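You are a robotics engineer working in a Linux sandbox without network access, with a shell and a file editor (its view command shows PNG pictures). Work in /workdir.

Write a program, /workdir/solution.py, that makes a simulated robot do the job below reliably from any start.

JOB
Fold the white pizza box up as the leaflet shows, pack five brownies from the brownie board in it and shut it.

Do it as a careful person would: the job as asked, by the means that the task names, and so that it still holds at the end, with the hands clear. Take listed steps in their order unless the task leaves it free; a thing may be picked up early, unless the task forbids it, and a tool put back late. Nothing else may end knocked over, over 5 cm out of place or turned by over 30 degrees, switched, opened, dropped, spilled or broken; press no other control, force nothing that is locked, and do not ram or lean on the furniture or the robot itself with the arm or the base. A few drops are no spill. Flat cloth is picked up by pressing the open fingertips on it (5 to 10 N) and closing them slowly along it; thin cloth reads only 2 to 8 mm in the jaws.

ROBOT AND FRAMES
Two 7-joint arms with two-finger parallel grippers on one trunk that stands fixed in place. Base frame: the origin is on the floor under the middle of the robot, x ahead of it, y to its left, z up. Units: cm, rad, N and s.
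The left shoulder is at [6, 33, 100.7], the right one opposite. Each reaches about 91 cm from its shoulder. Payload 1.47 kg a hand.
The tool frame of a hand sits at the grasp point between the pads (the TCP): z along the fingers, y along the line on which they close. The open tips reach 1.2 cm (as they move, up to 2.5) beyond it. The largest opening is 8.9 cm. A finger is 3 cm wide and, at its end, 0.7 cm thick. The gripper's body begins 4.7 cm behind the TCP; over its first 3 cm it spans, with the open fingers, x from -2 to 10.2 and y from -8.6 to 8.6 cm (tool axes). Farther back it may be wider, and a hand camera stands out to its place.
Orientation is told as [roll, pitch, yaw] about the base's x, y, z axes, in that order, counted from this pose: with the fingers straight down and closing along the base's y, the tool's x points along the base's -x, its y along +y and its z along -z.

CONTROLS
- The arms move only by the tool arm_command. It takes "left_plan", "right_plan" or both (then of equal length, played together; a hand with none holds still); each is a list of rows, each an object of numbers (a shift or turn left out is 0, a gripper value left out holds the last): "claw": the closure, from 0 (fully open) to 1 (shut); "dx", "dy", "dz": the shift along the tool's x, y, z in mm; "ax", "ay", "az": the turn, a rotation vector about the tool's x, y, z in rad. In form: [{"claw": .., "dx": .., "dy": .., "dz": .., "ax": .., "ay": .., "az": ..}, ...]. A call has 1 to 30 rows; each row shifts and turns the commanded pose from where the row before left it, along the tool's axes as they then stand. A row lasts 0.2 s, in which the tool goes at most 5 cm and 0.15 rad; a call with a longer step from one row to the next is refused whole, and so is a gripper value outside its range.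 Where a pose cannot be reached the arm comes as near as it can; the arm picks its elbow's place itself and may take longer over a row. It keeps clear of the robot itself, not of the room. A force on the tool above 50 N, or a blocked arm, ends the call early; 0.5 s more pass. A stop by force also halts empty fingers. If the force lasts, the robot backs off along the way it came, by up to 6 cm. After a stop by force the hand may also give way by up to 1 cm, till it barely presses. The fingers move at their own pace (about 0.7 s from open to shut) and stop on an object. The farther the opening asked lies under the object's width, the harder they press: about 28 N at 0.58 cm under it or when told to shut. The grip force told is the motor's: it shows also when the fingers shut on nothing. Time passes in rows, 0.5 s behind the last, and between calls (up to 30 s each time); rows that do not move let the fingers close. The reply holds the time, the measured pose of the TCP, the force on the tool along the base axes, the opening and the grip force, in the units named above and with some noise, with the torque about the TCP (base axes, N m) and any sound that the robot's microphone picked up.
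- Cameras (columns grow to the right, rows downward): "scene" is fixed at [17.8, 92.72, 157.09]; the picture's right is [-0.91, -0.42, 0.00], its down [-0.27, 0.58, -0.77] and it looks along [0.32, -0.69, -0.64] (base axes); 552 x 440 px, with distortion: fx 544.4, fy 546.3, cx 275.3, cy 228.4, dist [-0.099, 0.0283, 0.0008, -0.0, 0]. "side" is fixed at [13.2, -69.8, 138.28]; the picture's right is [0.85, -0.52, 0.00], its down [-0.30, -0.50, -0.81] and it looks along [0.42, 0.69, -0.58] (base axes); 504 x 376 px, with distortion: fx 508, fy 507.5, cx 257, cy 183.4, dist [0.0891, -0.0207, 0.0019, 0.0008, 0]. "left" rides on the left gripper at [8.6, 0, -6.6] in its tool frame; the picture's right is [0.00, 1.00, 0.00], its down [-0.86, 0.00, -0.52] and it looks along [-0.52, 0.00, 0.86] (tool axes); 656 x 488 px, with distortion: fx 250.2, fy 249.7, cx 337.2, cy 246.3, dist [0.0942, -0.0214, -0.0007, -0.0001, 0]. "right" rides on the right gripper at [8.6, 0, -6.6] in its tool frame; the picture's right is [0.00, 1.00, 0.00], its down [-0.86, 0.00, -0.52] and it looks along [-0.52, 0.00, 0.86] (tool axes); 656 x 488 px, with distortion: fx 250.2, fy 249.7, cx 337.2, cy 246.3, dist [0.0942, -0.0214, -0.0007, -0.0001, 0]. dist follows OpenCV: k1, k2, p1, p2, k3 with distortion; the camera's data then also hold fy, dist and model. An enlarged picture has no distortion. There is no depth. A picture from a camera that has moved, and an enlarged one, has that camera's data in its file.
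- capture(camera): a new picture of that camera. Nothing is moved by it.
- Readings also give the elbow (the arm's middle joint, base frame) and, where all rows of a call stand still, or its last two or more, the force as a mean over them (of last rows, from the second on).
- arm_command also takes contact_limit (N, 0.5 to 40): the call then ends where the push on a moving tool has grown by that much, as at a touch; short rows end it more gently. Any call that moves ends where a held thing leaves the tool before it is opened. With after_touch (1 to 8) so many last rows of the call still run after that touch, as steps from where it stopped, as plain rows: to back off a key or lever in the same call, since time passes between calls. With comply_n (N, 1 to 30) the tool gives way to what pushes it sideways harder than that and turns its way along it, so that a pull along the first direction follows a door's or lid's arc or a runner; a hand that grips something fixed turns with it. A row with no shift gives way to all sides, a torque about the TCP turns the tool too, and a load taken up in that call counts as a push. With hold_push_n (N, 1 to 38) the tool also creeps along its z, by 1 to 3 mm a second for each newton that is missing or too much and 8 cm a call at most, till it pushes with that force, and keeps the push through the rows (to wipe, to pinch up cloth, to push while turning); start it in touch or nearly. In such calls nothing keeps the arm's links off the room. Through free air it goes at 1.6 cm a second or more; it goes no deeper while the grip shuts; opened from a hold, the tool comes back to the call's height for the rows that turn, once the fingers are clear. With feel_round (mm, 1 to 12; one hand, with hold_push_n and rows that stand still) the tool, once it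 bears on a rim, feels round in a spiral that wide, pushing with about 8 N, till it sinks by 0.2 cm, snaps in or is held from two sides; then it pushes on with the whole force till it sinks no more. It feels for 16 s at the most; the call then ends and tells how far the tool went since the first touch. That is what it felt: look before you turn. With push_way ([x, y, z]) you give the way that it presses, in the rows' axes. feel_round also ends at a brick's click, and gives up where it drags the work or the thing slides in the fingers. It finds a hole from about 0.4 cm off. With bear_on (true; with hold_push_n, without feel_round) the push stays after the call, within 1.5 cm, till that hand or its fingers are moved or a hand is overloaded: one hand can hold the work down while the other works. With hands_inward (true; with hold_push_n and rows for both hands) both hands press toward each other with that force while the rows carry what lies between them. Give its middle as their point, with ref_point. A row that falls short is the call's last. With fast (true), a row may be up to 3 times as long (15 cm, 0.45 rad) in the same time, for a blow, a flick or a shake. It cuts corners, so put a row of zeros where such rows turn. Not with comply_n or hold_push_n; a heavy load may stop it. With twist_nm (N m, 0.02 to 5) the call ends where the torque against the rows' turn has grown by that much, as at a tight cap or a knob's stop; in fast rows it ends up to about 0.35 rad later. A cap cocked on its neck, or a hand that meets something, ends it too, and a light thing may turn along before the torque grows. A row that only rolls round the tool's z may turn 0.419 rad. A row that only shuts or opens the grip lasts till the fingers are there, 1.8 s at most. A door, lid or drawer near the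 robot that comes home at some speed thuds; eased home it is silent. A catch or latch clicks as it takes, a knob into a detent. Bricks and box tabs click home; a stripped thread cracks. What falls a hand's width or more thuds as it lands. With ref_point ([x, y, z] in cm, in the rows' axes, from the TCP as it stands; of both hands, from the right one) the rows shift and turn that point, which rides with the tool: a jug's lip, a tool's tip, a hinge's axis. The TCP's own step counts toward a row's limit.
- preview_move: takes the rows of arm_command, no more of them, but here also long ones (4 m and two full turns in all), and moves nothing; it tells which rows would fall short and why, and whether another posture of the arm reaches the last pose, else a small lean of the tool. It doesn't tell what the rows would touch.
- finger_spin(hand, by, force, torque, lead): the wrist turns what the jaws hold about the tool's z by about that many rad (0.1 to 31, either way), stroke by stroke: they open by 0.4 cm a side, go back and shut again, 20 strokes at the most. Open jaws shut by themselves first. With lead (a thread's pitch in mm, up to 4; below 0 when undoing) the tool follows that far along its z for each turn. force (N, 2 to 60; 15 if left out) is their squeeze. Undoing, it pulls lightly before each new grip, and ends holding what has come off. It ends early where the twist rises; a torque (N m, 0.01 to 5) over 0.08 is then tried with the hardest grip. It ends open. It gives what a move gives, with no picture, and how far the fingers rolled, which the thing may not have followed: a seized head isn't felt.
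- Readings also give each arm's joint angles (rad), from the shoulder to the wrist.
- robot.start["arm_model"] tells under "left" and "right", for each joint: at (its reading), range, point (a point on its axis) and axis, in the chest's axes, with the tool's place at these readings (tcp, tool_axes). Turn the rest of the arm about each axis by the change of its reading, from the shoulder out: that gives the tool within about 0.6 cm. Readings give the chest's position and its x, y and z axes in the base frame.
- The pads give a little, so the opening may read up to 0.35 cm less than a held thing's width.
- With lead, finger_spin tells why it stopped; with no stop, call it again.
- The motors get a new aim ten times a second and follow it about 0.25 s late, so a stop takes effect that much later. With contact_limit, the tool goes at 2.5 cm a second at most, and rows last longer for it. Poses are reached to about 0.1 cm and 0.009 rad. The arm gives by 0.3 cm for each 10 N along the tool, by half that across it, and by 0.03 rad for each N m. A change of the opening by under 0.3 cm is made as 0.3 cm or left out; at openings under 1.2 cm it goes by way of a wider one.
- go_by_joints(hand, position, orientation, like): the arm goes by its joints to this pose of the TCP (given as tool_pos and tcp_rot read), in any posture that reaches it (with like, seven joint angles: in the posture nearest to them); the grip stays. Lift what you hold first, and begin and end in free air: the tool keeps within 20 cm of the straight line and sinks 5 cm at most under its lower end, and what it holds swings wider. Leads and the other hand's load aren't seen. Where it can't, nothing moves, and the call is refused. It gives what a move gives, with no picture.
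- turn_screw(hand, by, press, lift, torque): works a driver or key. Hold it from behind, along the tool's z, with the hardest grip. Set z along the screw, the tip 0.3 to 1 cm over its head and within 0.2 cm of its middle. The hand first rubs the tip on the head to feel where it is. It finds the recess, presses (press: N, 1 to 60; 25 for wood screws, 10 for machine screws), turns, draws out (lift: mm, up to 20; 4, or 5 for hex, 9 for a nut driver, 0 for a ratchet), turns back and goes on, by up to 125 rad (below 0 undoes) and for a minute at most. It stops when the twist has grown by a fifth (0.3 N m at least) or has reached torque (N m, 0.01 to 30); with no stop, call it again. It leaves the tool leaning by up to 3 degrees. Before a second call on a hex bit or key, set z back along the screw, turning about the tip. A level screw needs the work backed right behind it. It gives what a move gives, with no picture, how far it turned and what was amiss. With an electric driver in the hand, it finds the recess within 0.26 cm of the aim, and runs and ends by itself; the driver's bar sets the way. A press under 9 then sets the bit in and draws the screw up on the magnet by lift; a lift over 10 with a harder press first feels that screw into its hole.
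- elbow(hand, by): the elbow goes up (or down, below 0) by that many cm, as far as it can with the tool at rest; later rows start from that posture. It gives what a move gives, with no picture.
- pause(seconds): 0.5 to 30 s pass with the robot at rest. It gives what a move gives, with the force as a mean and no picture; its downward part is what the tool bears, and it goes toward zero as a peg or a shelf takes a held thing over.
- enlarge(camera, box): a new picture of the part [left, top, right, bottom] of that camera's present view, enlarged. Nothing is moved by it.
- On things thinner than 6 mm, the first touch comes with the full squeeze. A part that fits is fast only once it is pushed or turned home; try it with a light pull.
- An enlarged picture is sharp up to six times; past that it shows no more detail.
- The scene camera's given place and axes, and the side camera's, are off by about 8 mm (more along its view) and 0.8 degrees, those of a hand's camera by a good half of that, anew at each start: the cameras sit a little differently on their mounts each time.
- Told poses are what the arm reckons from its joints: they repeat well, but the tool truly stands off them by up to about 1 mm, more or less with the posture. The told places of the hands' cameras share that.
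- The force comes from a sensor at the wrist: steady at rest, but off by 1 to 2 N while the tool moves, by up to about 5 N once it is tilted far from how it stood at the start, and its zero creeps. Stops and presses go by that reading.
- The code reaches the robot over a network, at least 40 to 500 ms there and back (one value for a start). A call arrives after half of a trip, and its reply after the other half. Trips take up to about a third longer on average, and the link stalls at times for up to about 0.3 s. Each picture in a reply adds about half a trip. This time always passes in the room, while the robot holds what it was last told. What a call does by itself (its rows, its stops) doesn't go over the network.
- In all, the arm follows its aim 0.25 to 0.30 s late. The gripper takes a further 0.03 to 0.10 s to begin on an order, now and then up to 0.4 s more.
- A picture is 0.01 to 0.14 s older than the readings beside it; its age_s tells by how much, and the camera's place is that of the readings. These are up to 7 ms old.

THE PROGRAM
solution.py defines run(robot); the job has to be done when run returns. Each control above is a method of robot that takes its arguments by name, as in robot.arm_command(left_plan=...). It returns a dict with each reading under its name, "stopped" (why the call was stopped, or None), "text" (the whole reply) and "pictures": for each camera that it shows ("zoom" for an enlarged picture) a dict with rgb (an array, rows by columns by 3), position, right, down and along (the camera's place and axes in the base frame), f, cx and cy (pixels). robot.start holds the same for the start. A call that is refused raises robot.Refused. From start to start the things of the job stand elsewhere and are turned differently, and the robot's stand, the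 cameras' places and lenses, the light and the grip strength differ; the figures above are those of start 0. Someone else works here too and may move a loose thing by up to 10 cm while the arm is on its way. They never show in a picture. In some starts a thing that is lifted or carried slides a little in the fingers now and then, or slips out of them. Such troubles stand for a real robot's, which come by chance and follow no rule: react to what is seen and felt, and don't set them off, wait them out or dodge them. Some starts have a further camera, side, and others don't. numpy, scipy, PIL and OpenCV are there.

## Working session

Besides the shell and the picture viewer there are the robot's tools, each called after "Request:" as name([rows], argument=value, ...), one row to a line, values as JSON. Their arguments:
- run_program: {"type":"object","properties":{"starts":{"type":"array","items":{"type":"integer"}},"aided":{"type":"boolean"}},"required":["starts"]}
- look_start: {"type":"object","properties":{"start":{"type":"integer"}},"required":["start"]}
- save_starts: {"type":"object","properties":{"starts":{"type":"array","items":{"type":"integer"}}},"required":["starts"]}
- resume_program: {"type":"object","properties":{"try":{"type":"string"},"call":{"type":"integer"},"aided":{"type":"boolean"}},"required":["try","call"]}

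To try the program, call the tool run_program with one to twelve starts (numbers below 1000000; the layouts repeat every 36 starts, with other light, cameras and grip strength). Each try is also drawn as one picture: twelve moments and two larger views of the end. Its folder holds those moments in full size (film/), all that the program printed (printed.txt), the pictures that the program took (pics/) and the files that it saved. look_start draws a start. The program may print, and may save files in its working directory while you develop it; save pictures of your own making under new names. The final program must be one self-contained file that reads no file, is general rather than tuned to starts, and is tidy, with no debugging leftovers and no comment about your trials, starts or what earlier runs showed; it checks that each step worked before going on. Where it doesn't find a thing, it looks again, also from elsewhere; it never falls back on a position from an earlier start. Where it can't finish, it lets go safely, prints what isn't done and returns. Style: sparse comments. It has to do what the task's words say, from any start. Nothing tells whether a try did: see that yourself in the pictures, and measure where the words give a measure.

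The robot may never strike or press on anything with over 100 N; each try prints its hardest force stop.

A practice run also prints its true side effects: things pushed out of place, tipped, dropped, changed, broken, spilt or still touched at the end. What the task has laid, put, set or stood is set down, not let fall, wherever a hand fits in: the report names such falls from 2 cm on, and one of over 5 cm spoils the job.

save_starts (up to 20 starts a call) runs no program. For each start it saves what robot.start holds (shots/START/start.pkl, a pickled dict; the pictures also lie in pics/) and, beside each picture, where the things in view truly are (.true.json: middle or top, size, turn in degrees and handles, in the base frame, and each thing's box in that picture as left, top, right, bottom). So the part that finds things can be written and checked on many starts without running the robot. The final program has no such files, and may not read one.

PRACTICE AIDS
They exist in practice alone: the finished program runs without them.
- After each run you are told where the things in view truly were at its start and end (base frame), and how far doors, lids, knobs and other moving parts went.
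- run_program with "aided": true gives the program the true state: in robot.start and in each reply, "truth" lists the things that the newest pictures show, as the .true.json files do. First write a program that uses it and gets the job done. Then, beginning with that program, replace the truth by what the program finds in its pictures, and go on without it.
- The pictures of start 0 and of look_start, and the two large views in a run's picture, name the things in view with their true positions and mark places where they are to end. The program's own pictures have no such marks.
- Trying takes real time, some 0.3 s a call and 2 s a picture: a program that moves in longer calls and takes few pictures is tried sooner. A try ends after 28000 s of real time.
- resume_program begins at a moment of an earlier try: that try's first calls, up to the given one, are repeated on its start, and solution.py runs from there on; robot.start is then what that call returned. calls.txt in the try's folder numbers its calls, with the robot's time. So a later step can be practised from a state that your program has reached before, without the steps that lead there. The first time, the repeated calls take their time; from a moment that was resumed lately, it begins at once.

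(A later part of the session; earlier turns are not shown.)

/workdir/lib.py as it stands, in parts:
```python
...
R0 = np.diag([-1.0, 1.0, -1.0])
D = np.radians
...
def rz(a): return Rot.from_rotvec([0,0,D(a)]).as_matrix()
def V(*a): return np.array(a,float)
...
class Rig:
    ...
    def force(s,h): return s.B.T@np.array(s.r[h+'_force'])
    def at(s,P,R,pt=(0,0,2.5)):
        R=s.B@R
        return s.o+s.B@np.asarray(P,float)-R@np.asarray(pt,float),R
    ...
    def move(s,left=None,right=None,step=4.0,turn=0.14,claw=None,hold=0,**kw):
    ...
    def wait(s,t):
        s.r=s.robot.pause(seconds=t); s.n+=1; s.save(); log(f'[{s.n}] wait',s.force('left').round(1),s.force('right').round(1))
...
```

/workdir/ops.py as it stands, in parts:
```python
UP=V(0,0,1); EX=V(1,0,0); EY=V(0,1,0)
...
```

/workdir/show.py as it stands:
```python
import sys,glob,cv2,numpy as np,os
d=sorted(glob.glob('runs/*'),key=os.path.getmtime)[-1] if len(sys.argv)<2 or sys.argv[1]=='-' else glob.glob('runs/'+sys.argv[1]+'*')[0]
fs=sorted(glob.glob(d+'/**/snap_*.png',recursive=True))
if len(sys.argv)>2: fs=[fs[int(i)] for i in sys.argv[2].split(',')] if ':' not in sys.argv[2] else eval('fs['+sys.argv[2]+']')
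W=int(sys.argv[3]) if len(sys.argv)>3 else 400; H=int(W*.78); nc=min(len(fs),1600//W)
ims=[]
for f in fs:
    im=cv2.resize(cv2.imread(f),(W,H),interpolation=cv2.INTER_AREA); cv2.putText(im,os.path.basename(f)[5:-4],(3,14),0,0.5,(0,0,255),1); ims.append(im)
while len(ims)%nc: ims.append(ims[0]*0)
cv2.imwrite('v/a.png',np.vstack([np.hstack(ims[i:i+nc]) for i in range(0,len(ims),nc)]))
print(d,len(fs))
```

```bash
cd /workdir && ./L | sed 's/stops so far: 1//' | cut -c1-200; python3 show.py - 1: 400
```

```text
[180] SNAP a lbe=78 lf=82 llw=82 ls=90 rbe=77 rlw=86 rs=91 [([50.9, 2.1, 74.2], 2.0, 0)]
[181] t=346.0 l: tip [-0.24 34.42 13.75] F [-0.3 -0.3 -0.1] w 0.0 r: tip [-8.81 -4.87 12.97] F [-0.1  0.2  0. ] w 0.0  fw=90 iw=99 lbe=78 lf=82 llw=82 ls=90 rlw=86 wt=80 
[182] t=347.9 r: tip [-9.48 -3.91  2.86] F [-0.2 -0.8  0.1] w 4.0  fw=90 iw=99 lbe=78 lf=82 llw=82 ls=90 rfe=90 wt=80 
[183] t=349.6 r: tip [-8.96 -3.96  2.91] F [-0.  -0.6 -0.1] w 0.32  fw=90 iw=99 lbe=78 lf=82 ls=90 rfe=90 rs=91 wt=80 
[184] t=351.0 l: tip [-0.25 33.73  2.07] F [ 0.5 -0.  -0.3] w 3.49  fw=90 iw=99 lbe=78 lf=82 llw=82 ls=90 rlw=86 wt=80 
[185] t=352.9 l: tip [-0.28 33.46  2.13] F [-0.6 -3.8  1.3] w 0.32  fw=90 iw=99 lbe=78 lf=81 llw=82 ls=90 rlw=86 wt=80 
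[186] t=355.9 l: tip [-0.28 20.41 21.9 ] F [-1.3  0.  -1.1] w 0.32 (r F [-1. -1.  7.])  fw=90 iw=99 lbe=79 lf=63 lid=44 llw=82 ls=89 rlw=86 wt=80 
[187] wait [-1.3 -0.1 -0.8] [-0.4 -0.8  6.2]
[188] t=360.4 l: tip [-0.23 29.56 13.77] F [-1.3 -2.3 -0.3] w 0.32 (r F [-0. -0.  6.])  fw=90 iw=99 lbe=78 lf=77 lid=21 llw=82 ls=90 rlw=86 wt=80 
[189] t=362.9 l: tip [-0.28 29.59 13.64] F [-0.8  0.   0.8] w 3.49 (r F [0. 0. 5.])  fw=90 iw=99 lbe=78 lf=76 lid=16 llw=82 ls=90 rlw=86 wt=80 
[190] t=363.9 l: tip [-0.29 27.96 18.59] F [-1.   0.1  1. ] w 3.49 (r F [0. 1. 5.])  fw=90 iw=99 lbe=78 lf=76 lid=16 llw=82 ls=90 rfe=90 wt=80 
[191] SNAP lift fw=90 iw=99 lbe=78 lf=76 lid=16 llw=82 ls=90 rlw=86 wt=80 [([51.2, 2.1, 74.5], 2.0, 2)]
[192] t=368.3 l: tip [-0.27 34.65  5.27] F [ 1.1  0.1 -0.4] w 3.49 (r F [-0. -0.  4.])  fw=90 iw=99 lbe=78 lf=76 lid=16 llw=82 ls=90 rlw=86 wt=80 
[193] t=371.0 l: tip [-0.27 20.54 18.23] F [ 0.8  0.7 -1.6] w 3.49  fw=90 iw=99 lbe=79 lf=76 lid=56 llw=82 ls=89 rlw=86 wt=80 
[194] t=372.4 l: tip [-0.27 11.88 20.33] F [ 1.2  0.6 -0.1] w 3.49  fw=90 iw=99 lbe=79 lf=76 lid=80 llw=82 ls=89 rlw=86 wt=80 
[195] SNAP up fw=90 iw=99 lbe=79 lf=76 lid=80 llw=82 ls=89 rlw=86 wt=80 [([51.1, 2.0, 74.3], 2.0, 1)]
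[196] t=374.1 l: tip [-0.21  7.55 19.99] F [1.2 4.3 3. ] w 3.52 (r F [-0. -4. -1.])  fw=90 iw=99 lbe=79 lf=76 lid=89 llw=82 ls=89 rlw=85 wt=80 
[197] t=375.5 l: tip [-0.32  3.54 18.3 ] F [ 1.1 -0.1 -0.6] w 3.49  bw=1 fw=90 iw=99 lbe=78 ls=90 rbe=77 rfe=90 rs=89 wt=80 
[198] t=376.8 l: tip [-0.31  2.14 17.37] F [ 1.1  0.2 -0.7] w 3.49  bw=1 fw=90 iw=99 lbe=78 ls=90 rbe=77 rfe=90 rs=89 wt=80 
[199] t=378.1 l: tip [-0.28  1.29 16.73] F [ 1.2 -0.  -0.8] w 3.49  bw=1 fw=90 iw=99 lbe=78 ls=90 rbe=77 rfe=90 rs=89 wt=80 
[200] t=379.3 l: tip [-0.28  0.45 16.06] F [ 1.1  0.2 -0.6] w 3.49  bw=1 fw=90 iw=99 lbe=78 ls=90 rbe=77 rfe=90 rs=89 wt=80 
[201] t=380.6 l: tip [-0.3  -0.28 15.25] F [ 0.9 -0.2 -0.8] w 3.49  bw=1 fw=90 iw=99 lbe=78 ls=90 rbe=77 rfe=90 rs=89 wt=80 
[202] t=381.9 l: tip [-0.29 -1.01 14.41] F [ 0.9 -0.1 -0.6] w 3.49  bw=1 fw=90 iw=99 lbe=78 ls=90 rbe=77 rfe=90 rs=89 wt=80 
[203] t=383.1 l: tip [-0.29 -1.72 13.55] F [ 0.9  0.1 -0.7] w 3.49  bw=1 fw=90 iw=99 lbe=78 ls=90 rbe=77 rfe=90 rs=89 wt=80 
[204] t=385.2 l: tip [-0.21 -2.24 12.59] F [ 1.  -0.1 -0.6] w 3.49  bw=1 fw=90 iw=99 lbe=78 ls=90 rbe=77 rfe=90 rs=89 wt=80 
[205] SNAP in bw=1 fw=90 iw=99 lbe=78 lid=33 ls=90 rbe=77 rs=89 wt=80 [([51.1, 2.0, 74.3], 2.0, 1)]
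[207] SNAP in fw=90 iw=99 lbe=78 lfe=90 ls=90 rbe=77 rfe=90 rs=89 wt=80 [([51.1, 2.0, 74.3], 2.0, 1)]
runs/039_start24 4
```

```bash
cd /workdir && cat > e.py <<'EOF'
def run(robot):
    np.set_printoptions(suppress=True,linewidth=200)
    g=Rig(robot); h='left'; sy=1; R=rz(270)@R0
    for sx,tops in((-1,(140,148,154,160,166,172)),(1,(158,))):
        m=-EX*sx; H=V(sx*9.15,sy*9.33,3.75)
        def C(b,gap=0):
            e=sy*EY*np.cos(D(b))+m*np.sin(D(b)); k=-sy*EY*np.sin(D(b))+m*np.cos(D(b))
            P=H+3.6*e-k*(.15+gap+1.45*abs(k@R[:,0])+1.1*abs(k@R[:,1])); P[2]=3; return P
        g.move(**{h:[g.at(C(0,1.)+UP*6,R),g.at(C(0,1.),R)]})
        g.move(**{h:[g.at(C(b),R) for b in np.linspace(0,130,10)]},step=2)
        for top in tops:
            g.move(left=[g.at(C(top-8),R),g.at(C(top),R)],hold=2)
            if np.linalg.norm(g.force(h))>12: break
        g.wait(5)
        g.move(**{h:[g.at(C(top-25),R),g.at(C(top-50),R),g.at(C(80),R),g.at(C(80)+UP*6,R)]})
EOF
./B 035 120
```

```text
Tue Dec 29 03:05:18 2026
```

Request:
resume_program(try="035_start24", call=120, aided=true)

```text
start 24: the program ran to its end; ended at 228 s after 15 calls; force stops 0; side effects: sale box front is still touched; sale box inner is still touched; picture: runs/040_start24/film.png
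truly, at the start (base frame, cm): white pizza box middle [52.1, 10.0, 74.1], turned 0.0 degrees; brownie middle [64.8, -31.1, 75.9], turned 97.0 degrees; white pizza box inside top [52.1, 10.1, 74.3], turned 0.0 degrees; brownie middle [63.6, -23.8, 75.9], turned 105.0 degrees; brownie middle [56.5, -32.5, 75.9], turned 96.0 degrees; brownie middle [47.5, -30.3, 75.9], turned 100.0 degrees; brownie middle [55.2, -25.2, 75.9], turned 102.0 degrees; white pizza box left side middle [40.4, 9.9, 74.1], turned to 0.0 degrees (shut 90.0, open 0.0); white pizza box left back ear middle [40.4, 22.1, 74.1], turned to 0.0 degrees (shut 90.0, open 0.0); white pizza box left front ear middle [40.5, -2.3, 74.1], turned to -0.0 degrees (shut 90.0, open 0.0); white pizza box back wall middle [52.1, 22.2, 74.1], turned to -0.0 degrees (shut 90.0, open 0.0); white pizza box front wall middle [52.2, -2.3, 74.1], turned to -0.0 degrees (shut 90.0, open 0.0); white pizza box wall top middle [52.2, -5.1, 74.1], turned to -0.0 degrees (shut 90.0, open 0.0); white pizza box right side middle [63.8, 10.0, 74.1], turned to 0.0 degrees (shut 90.0, open 0.0); white pizza box inner wall middle [52.2, -8.0, 74.1], turned to 0.0 degrees (shut 90.0, open 0.0); white pizza box right back ear middle [63.8, 22.2, 74.1], turned to 0.0 degrees (shut 90.0, open 0.0)
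truly, at the end (base frame, cm): white pizza box middle [51.5, 2.9, 74.3], turned 0.0 degrees; brownie middle [64.8, -31.1, 75.9], turned 97.0 degrees; white pizza box inside top [51.5, 3.1, 74.5], turned 0.0 degrees; brownie middle [63.6, -23.8, 75.9], turned 105.0 degrees; brownie middle [56.5, -32.5, 75.9], turned 96.0 degrees; brownie middle [47.5, -30.3, 75.9], turned 100.0 degrees; brownie middle [55.2, -25.2, 75.9], turned 102.0 degrees; white pizza box inner wall middle [51.5, -6.1, 77.1], turned to 98.7 degrees (shut 90.0, open 0.0); white pizza box front wall middle [51.5, -6.7, 77.0], turned to 89.6 degrees (shut 90.0, open 0.0); white pizza box wall top middle [51.5, -6.4, 79.6], turned to 81.7 degrees (shut 90.0, open 0.0); white pizza box left front ear middle [45.3, -6.4, 77.0], turned to 89.6 degrees (shut 90.0, open 0.0); white pizza box right front ear middle [57.7, -6.4, 76.9], turned to 89.6 degrees (shut 90.0, open 0.0); white pizza box right back ear middle [60.6, 15.1, 76.7], turned to -1.1 degrees (shut 90.0, open 0.0); white pizza box left side middle [42.3, 2.9, 77.0], turned to 90.6 degrees (shut 90.0, open 0.0); white pizza box right lid wing middle [62.1, 27.2, 74.2], turned to 0.1 degrees (shut 90.0, open 0.0); white pizza box lid middle [51.4, 26.8, 74.2], turned to 0.3 degrees (shut 90.0, open 0.0)
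truly, parts that move: white pizza box left side turns from 90 (shut) to 0 (open) degrees: 0 at the start, 0 to 90.6 on the way, 90.6 at the end; white pizza box left back ear turns from 90 (shut) to 0 (open) degrees: 0 at the start, 0 to 0.7 on the way, 0.7 at the end; white pizza box left front ear turns from 90 (shut) to 0 (open) degrees: -0 at the start, -0 to 89.6 on the way, 89.6 at the end; white pizza box back wall turns from 90 (shut) to 0 (open) degrees: -0 at the start, -0.2 to 0.2 on the way, 0.1 at the end; white pizza box front wall turns from 90 (shut) to 0 (open) degrees: -0 at the start, -0 to 89.8 on the way, 89.6 at the end; white pizza box wall top turns from 90 (shut) to 0 (open) degrees: -0 at the start, -0 to 81.9 on the way, 81.7 at the end; white pizza box right side turns from 90 (shut) to 0 (open) degrees: 0 at the start, 0 to 90.7 on the way, 90.7 at the end; white pizza box inner wall turns from 90 (shut) to 0 (open) degrees: 0 at the start, 0 to 98.7 on the way, 98.7 at the end
```

```bash
cd /workdir && ./L | sed 's/stops so far: 1//' | cut -c1-200
```

```text
[121] t=195.7 l: tip [-11.64  13.11   2.95] F [-0.2  0.   0.2] w 0.0  fw=90 iw=99 lbe=1 lfe=90 ls=91 rfe=90 wt=82
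[122] t=198.4 l: tip [-5.23  8.71  2.98] F [-0.2  0.   0.1] w 0.0  fw=90 iw=99 lbe=1 lfe=90 rfe=90 wt=82
[123] t=199.8 l: tip [-5.47  7.97  2.99] F [0.1 0.2 0.4] w 0.0  fw=90 iw=99 lbe=1 lfe=90 rfe=90 wt=82
[124] t=201.3 l: tip [-5.84  7.46  2.98] F [ 0.  -0.1  0.1] w 0.0  fw=90 iw=99 lbe=1 lfe=90 rfe=90 wt=82
[125] t=202.8 l: tip [-6.15  7.12  2.97] F [-0.2 -0.1  0.2] w 0.0  fw=90 iw=99 lbe=1 lfe=90 ls=91 rfe=90 wt=82
[126] t=204.2 l: tip [-6.47  6.69  2.95] F [-0.1 -0.3  0.1] w 0.0  fw=90 iw=99 lbe=1 lfe=90 ls=91 rfe=90 wt=82
[127] t=205.7 l: tip [-6.85  6.38  2.95] F [ 0.  -0.1  0.3] w 0.0  fw=90 iw=99 lbe=1 lfe=90 ls=91 rfe=90 wt=82
[128] t=207.1 l: tip [-7.34  6.2   2.96] F [0.1 0.  0.3] w 0.0  fw=90 iw=99 lbe=1 lfe=90 ls=91 rfe=90 wt=82
[129] wait [ 0.1 -0.1  0.3] [-0.2  0.3  0.1]
[130] t=214.5 l: tip [-6.12 11.87  8.95] F [0.4 0.1 0.3] w 0.0  fw=90 iw=99 lbe=1 lfe=90 ls=91 rfe=90 wt=82
[131] t=216.7 l: tip [11.26 13.07  2.9 ] F [-0.2 -0.1  0.3] w 0.0  fw=90 iw=99 lfe=90 ls=91 rbe=-1 rfe=90 wt=82
[132] t=219.4 l: tip [5.   8.71 3.01] F [0.3 0.  0.6] w 0.0  fw=90 iw=99 lfe=90 rbe=-1 rfe=90 wt=82
[133] t=220.8 l: tip [6.02 6.82 2.96] F [-0.1 -0.2  0.2] w 0.0  fw=90 iw=99 lfe=90 ls=91 rbe=-1 rfe=90 wt=82
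[134] wait [ 0.  -0.1  0.3] [-0.1 -0.1 -0.1]
[135] t=228.1 l: tip [ 5.78 11.93  8.91] F [-0.1  0.1 -0.1] w 0.0  fw=90 iw=99 lfe=90 ls=91 rbe=-1 rfe=90 wt=82
```

```bash
cd /workdir && sed -i "s/g=Rig(robot); h='left'/g=Rig(robot); g.boxframe(); h='left'/" e.py && ./B 035 120
```

```text
Tue Dec 29 03:07:08 2026
```

Request:
resume_program(try="035_start24", call=120, aided=true)

```text
start 24: the program ran to its end; ended at 228 s after 15 calls; force stops 0; side effects: sale box front is still touched; sale box inner is still touched; picture: runs/041_start24/film.png
truly, at the start (base frame, cm): white pizza box middle [52.1, 10.0, 74.1], turned 0.0 degrees; brownie middle [64.8, -31.1, 75.9], turned 97.0 degrees; white pizza box inside top [52.1, 10.1, 74.3], turned 0.0 degrees; brownie middle [63.6, -23.8, 75.9], turned 105.0 degrees; brownie middle [56.5, -32.5, 75.9], turned 96.0 degrees; brownie middle [47.5, -30.3, 75.9], turned 100.0 degrees; brownie middle [55.2, -25.2, 75.9], turned 102.0 degrees; white pizza box left side middle [40.4, 9.9, 74.1], turned to 0.0 degrees (shut 90.0, open 0.0); white pizza box left back ear middle [40.4, 22.1, 74.1], turned to 0.0 degrees (shut 90.0, open 0.0); white pizza box left front ear middle [40.5, -2.3, 74.1], turned to -0.0 degrees (shut 90.0, open 0.0); white pizza box back wall middle [52.1, 22.2, 74.1], turned to -0.0 degrees (shut 90.0, open 0.0); white pizza box front wall middle [52.2, -2.3, 74.1], turned to -0.0 degrees (shut 90.0, open 0.0); white pizza box wall top middle [52.2, -5.1, 74.1], turned to -0.0 degrees (shut 90.0, open 0.0); white pizza box right side middle [63.8, 10.0, 74.1], turned to 0.0 degrees (shut 90.0, open 0.0); white pizza box inner wall middle [52.2, -8.0, 74.1],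 turned to 0.0 degrees (shut 90.0, open 0.0); white pizza box right back ear middle [63.8, 22.2, 74.1], turned to 0.0 degrees (shut 90.0, open 0.0)
truly, at the end (base frame, cm): white pizza box middle [51.5, 2.9, 74.3], turned 0.0 degrees; brownie middle [64.8, -31.1, 75.9], turned 97.0 degrees; white pizza box inside top [51.5, 3.1, 74.5], turned 0.0 degrees; brownie middle [63.6, -23.8, 75.9], turned 105.0 degrees; brownie middle [56.5, -32.5, 75.9], turned 96.0 degrees; brownie middle [47.5, -30.3, 75.9], turned 100.0 degrees; brownie middle [55.2, -25.2, 75.9], turned 102.0 degrees; white pizza box inner wall middle [51.5, -6.1, 77.1], turned to 98.7 degrees (shut 90.0, open 0.0); white pizza box front wall middle [51.5, -6.7, 77.0], turned to 89.6 degrees (shut 90.0, open 0.0); white pizza box wall top middle [51.5, -6.4, 79.6], turned to 81.7 degrees (shut 90.0, open 0.0); white pizza box right front ear middle [57.7, -6.4, 76.9], turned to 89.6 degrees (shut 90.0, open 0.0); white pizza box right back ear middle [57.7, 12.3, 76.7], turned to 90.0 degrees (shut 90.0, open 0.0); white pizza box left side middle [42.3, 2.9, 76.9], turned to 90.2 degrees (shut 90.0, open 0.0); white pizza box back wall middle [51.4, 15.2, 74.2], turned to 0.1 degrees (shut 90.0, open 0.0); white pizza box right side middle [60.6, 3.0, 76.9], turned to 90.6 degrees (shut 90.0, open 0.0); white pizza box left back ear middle [45.1, 11.7, 76.8], turned to 102.4 degrees (shut 90.0, open 0.0)
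truly, parts that move: white pizza box left side turns from 90 (shut) to 0 (open) degrees: 0 at the start, 0 to 90.6 on the way, 90.2 at the end; white pizza box left back ear turns from 90 (shut) to 0 (open) degrees: 0 at the start, 0 to 172 on the way, 102.4 at the end; white pizza box left front ear turns from 90 (shut) to 0 (open) degrees: -0 at the start, -0 to -0 on the way, -0 at the end; white pizza box back wall turns from 90 (shut) to 0 (open) degrees: -0 at the start, -0.1 to 0.1 on the way, 0.1 at the end; white pizza box front wall turns from 90 (shut) to 0 (open) degrees: -0 at the start, -0 to 89.6 on the way, 89.6 at the end; white pizza box wall top turns from 90 (shut) to 0 (open) degrees: -0 at the start, -0 to 81.8 on the way, 81.7 at the end; white pizza box right side turns from 90 (shut) to 0 (open) degrees: 0 at the start, 0 to 90.7 on the way, 90.6 at the end; white pizza box inner wall turns from 90 (shut) to 0 (open) degrees: 0 at the start, 0 to 98.7 on the way, 98.7 at the end
```

```bash
cd /workdir && ./L | sed 's/stops so far: 1//' | cut -c1-200
```

```text
[121] t=195.7 l: tip [-11.55  13.16   3.  ] F [-0.2  0.   0.2] w 0.0  fw=90 iw=99 lbe=1 ls=91 rfe=90 rs=91 wt=82
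[122] t=198.4 l: tip [-5.25  8.77  2.97] F [0.2 0.8 0. ] w 0.0  fw=90 iw=99 lbe=125 ls=91 rbe=-1 rfe=90 rs=91 wt=82
[123] t=199.8 l: tip [-5.49  8.04  2.99] F [0.4 0.6 0.4] w 0.0  fw=90 iw=99 lbe=135 ls=91 rbe=-1 rfe=90 rs=91 wt=82
[124] t=201.3 l: tip [-5.79  7.48  2.97] F [0.5 0.5 0.1] w 0.0  fw=90 iw=99 lbe=144 ls=91 rbe=-1 rfe=90 rs=91 wt=82
[125] t=202.8 l: tip [-6.13  7.11  2.94] F [0.2 0.6 0.2] w 0.0  fw=90 iw=99 lbe=152 ls=91 rbe=-1 rfe=90 rs=91 wt=82
[126] t=204.2 l: tip [-6.48  6.78  2.98] F [0.6 0.4 0.1] w 0.0  fw=90 iw=99 lbe=160 ls=91 rbe=-1 rfe=90 rs=91 wt=82
[127] t=205.7 l: tip [-6.88  6.41  2.98] F [0.6 0.4 0.4] w 0.0  fw=90 iw=99 lbe=167 ls=91 rbe=-1 rfe=90 rs=91 wt=82
[128] t=207.1 l: tip [-7.34  6.21  3.  ] F [1.8 0.2 0.2] w 0.0  fw=90 iw=99 lbe=172 ls=90 rbe=-1 rfe=90 rs=91 wt=82
[129] wait [ 1.7 -0.6  0.4] [-1.7  0.7  0. ]
[130] t=214.4 l: tip [-6.06 11.93  9.01] F [0.1 0.2 0. ] w 0.0  fw=90 iw=99 lbe=102 ls=90 rfe=90 rs=91 wt=82
[131] t=216.4 l: tip [11.27 13.11  2.97] F [ 0.3 -0.2  0.5] w 0.0  fw=90 iw=99 ls=90 rbe=-1 rfe=90 rs=91 wt=82
[132] t=219.1 l: tip [4.95 8.71 2.96] F [-0.4  0.2  0.2] w 0.0  fw=90 iw=99 lbe=102 ls=90 rbe=124 rfe=90 rs=91 wt=82
[133] t=220.6 l: tip [6.03 6.82 2.95] F [-0.7 -0.1  0.2] w 0.0  fw=90 iw=99 lbe=102 ls=90 rbe=154 rfe=90 rs=91 wt=82
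[134] wait [-0.7  0.2  0.2] [ 0.4 -0.1 -0.1]
[135] t=228.2 l: tip [ 5.78 11.93  9.03] F [ 0.  -0.2  0.2] w 0.0  fw=90 iw=99 lbe=102 ls=90 rbe=90 rfe=90 rs=91 wt=82
```

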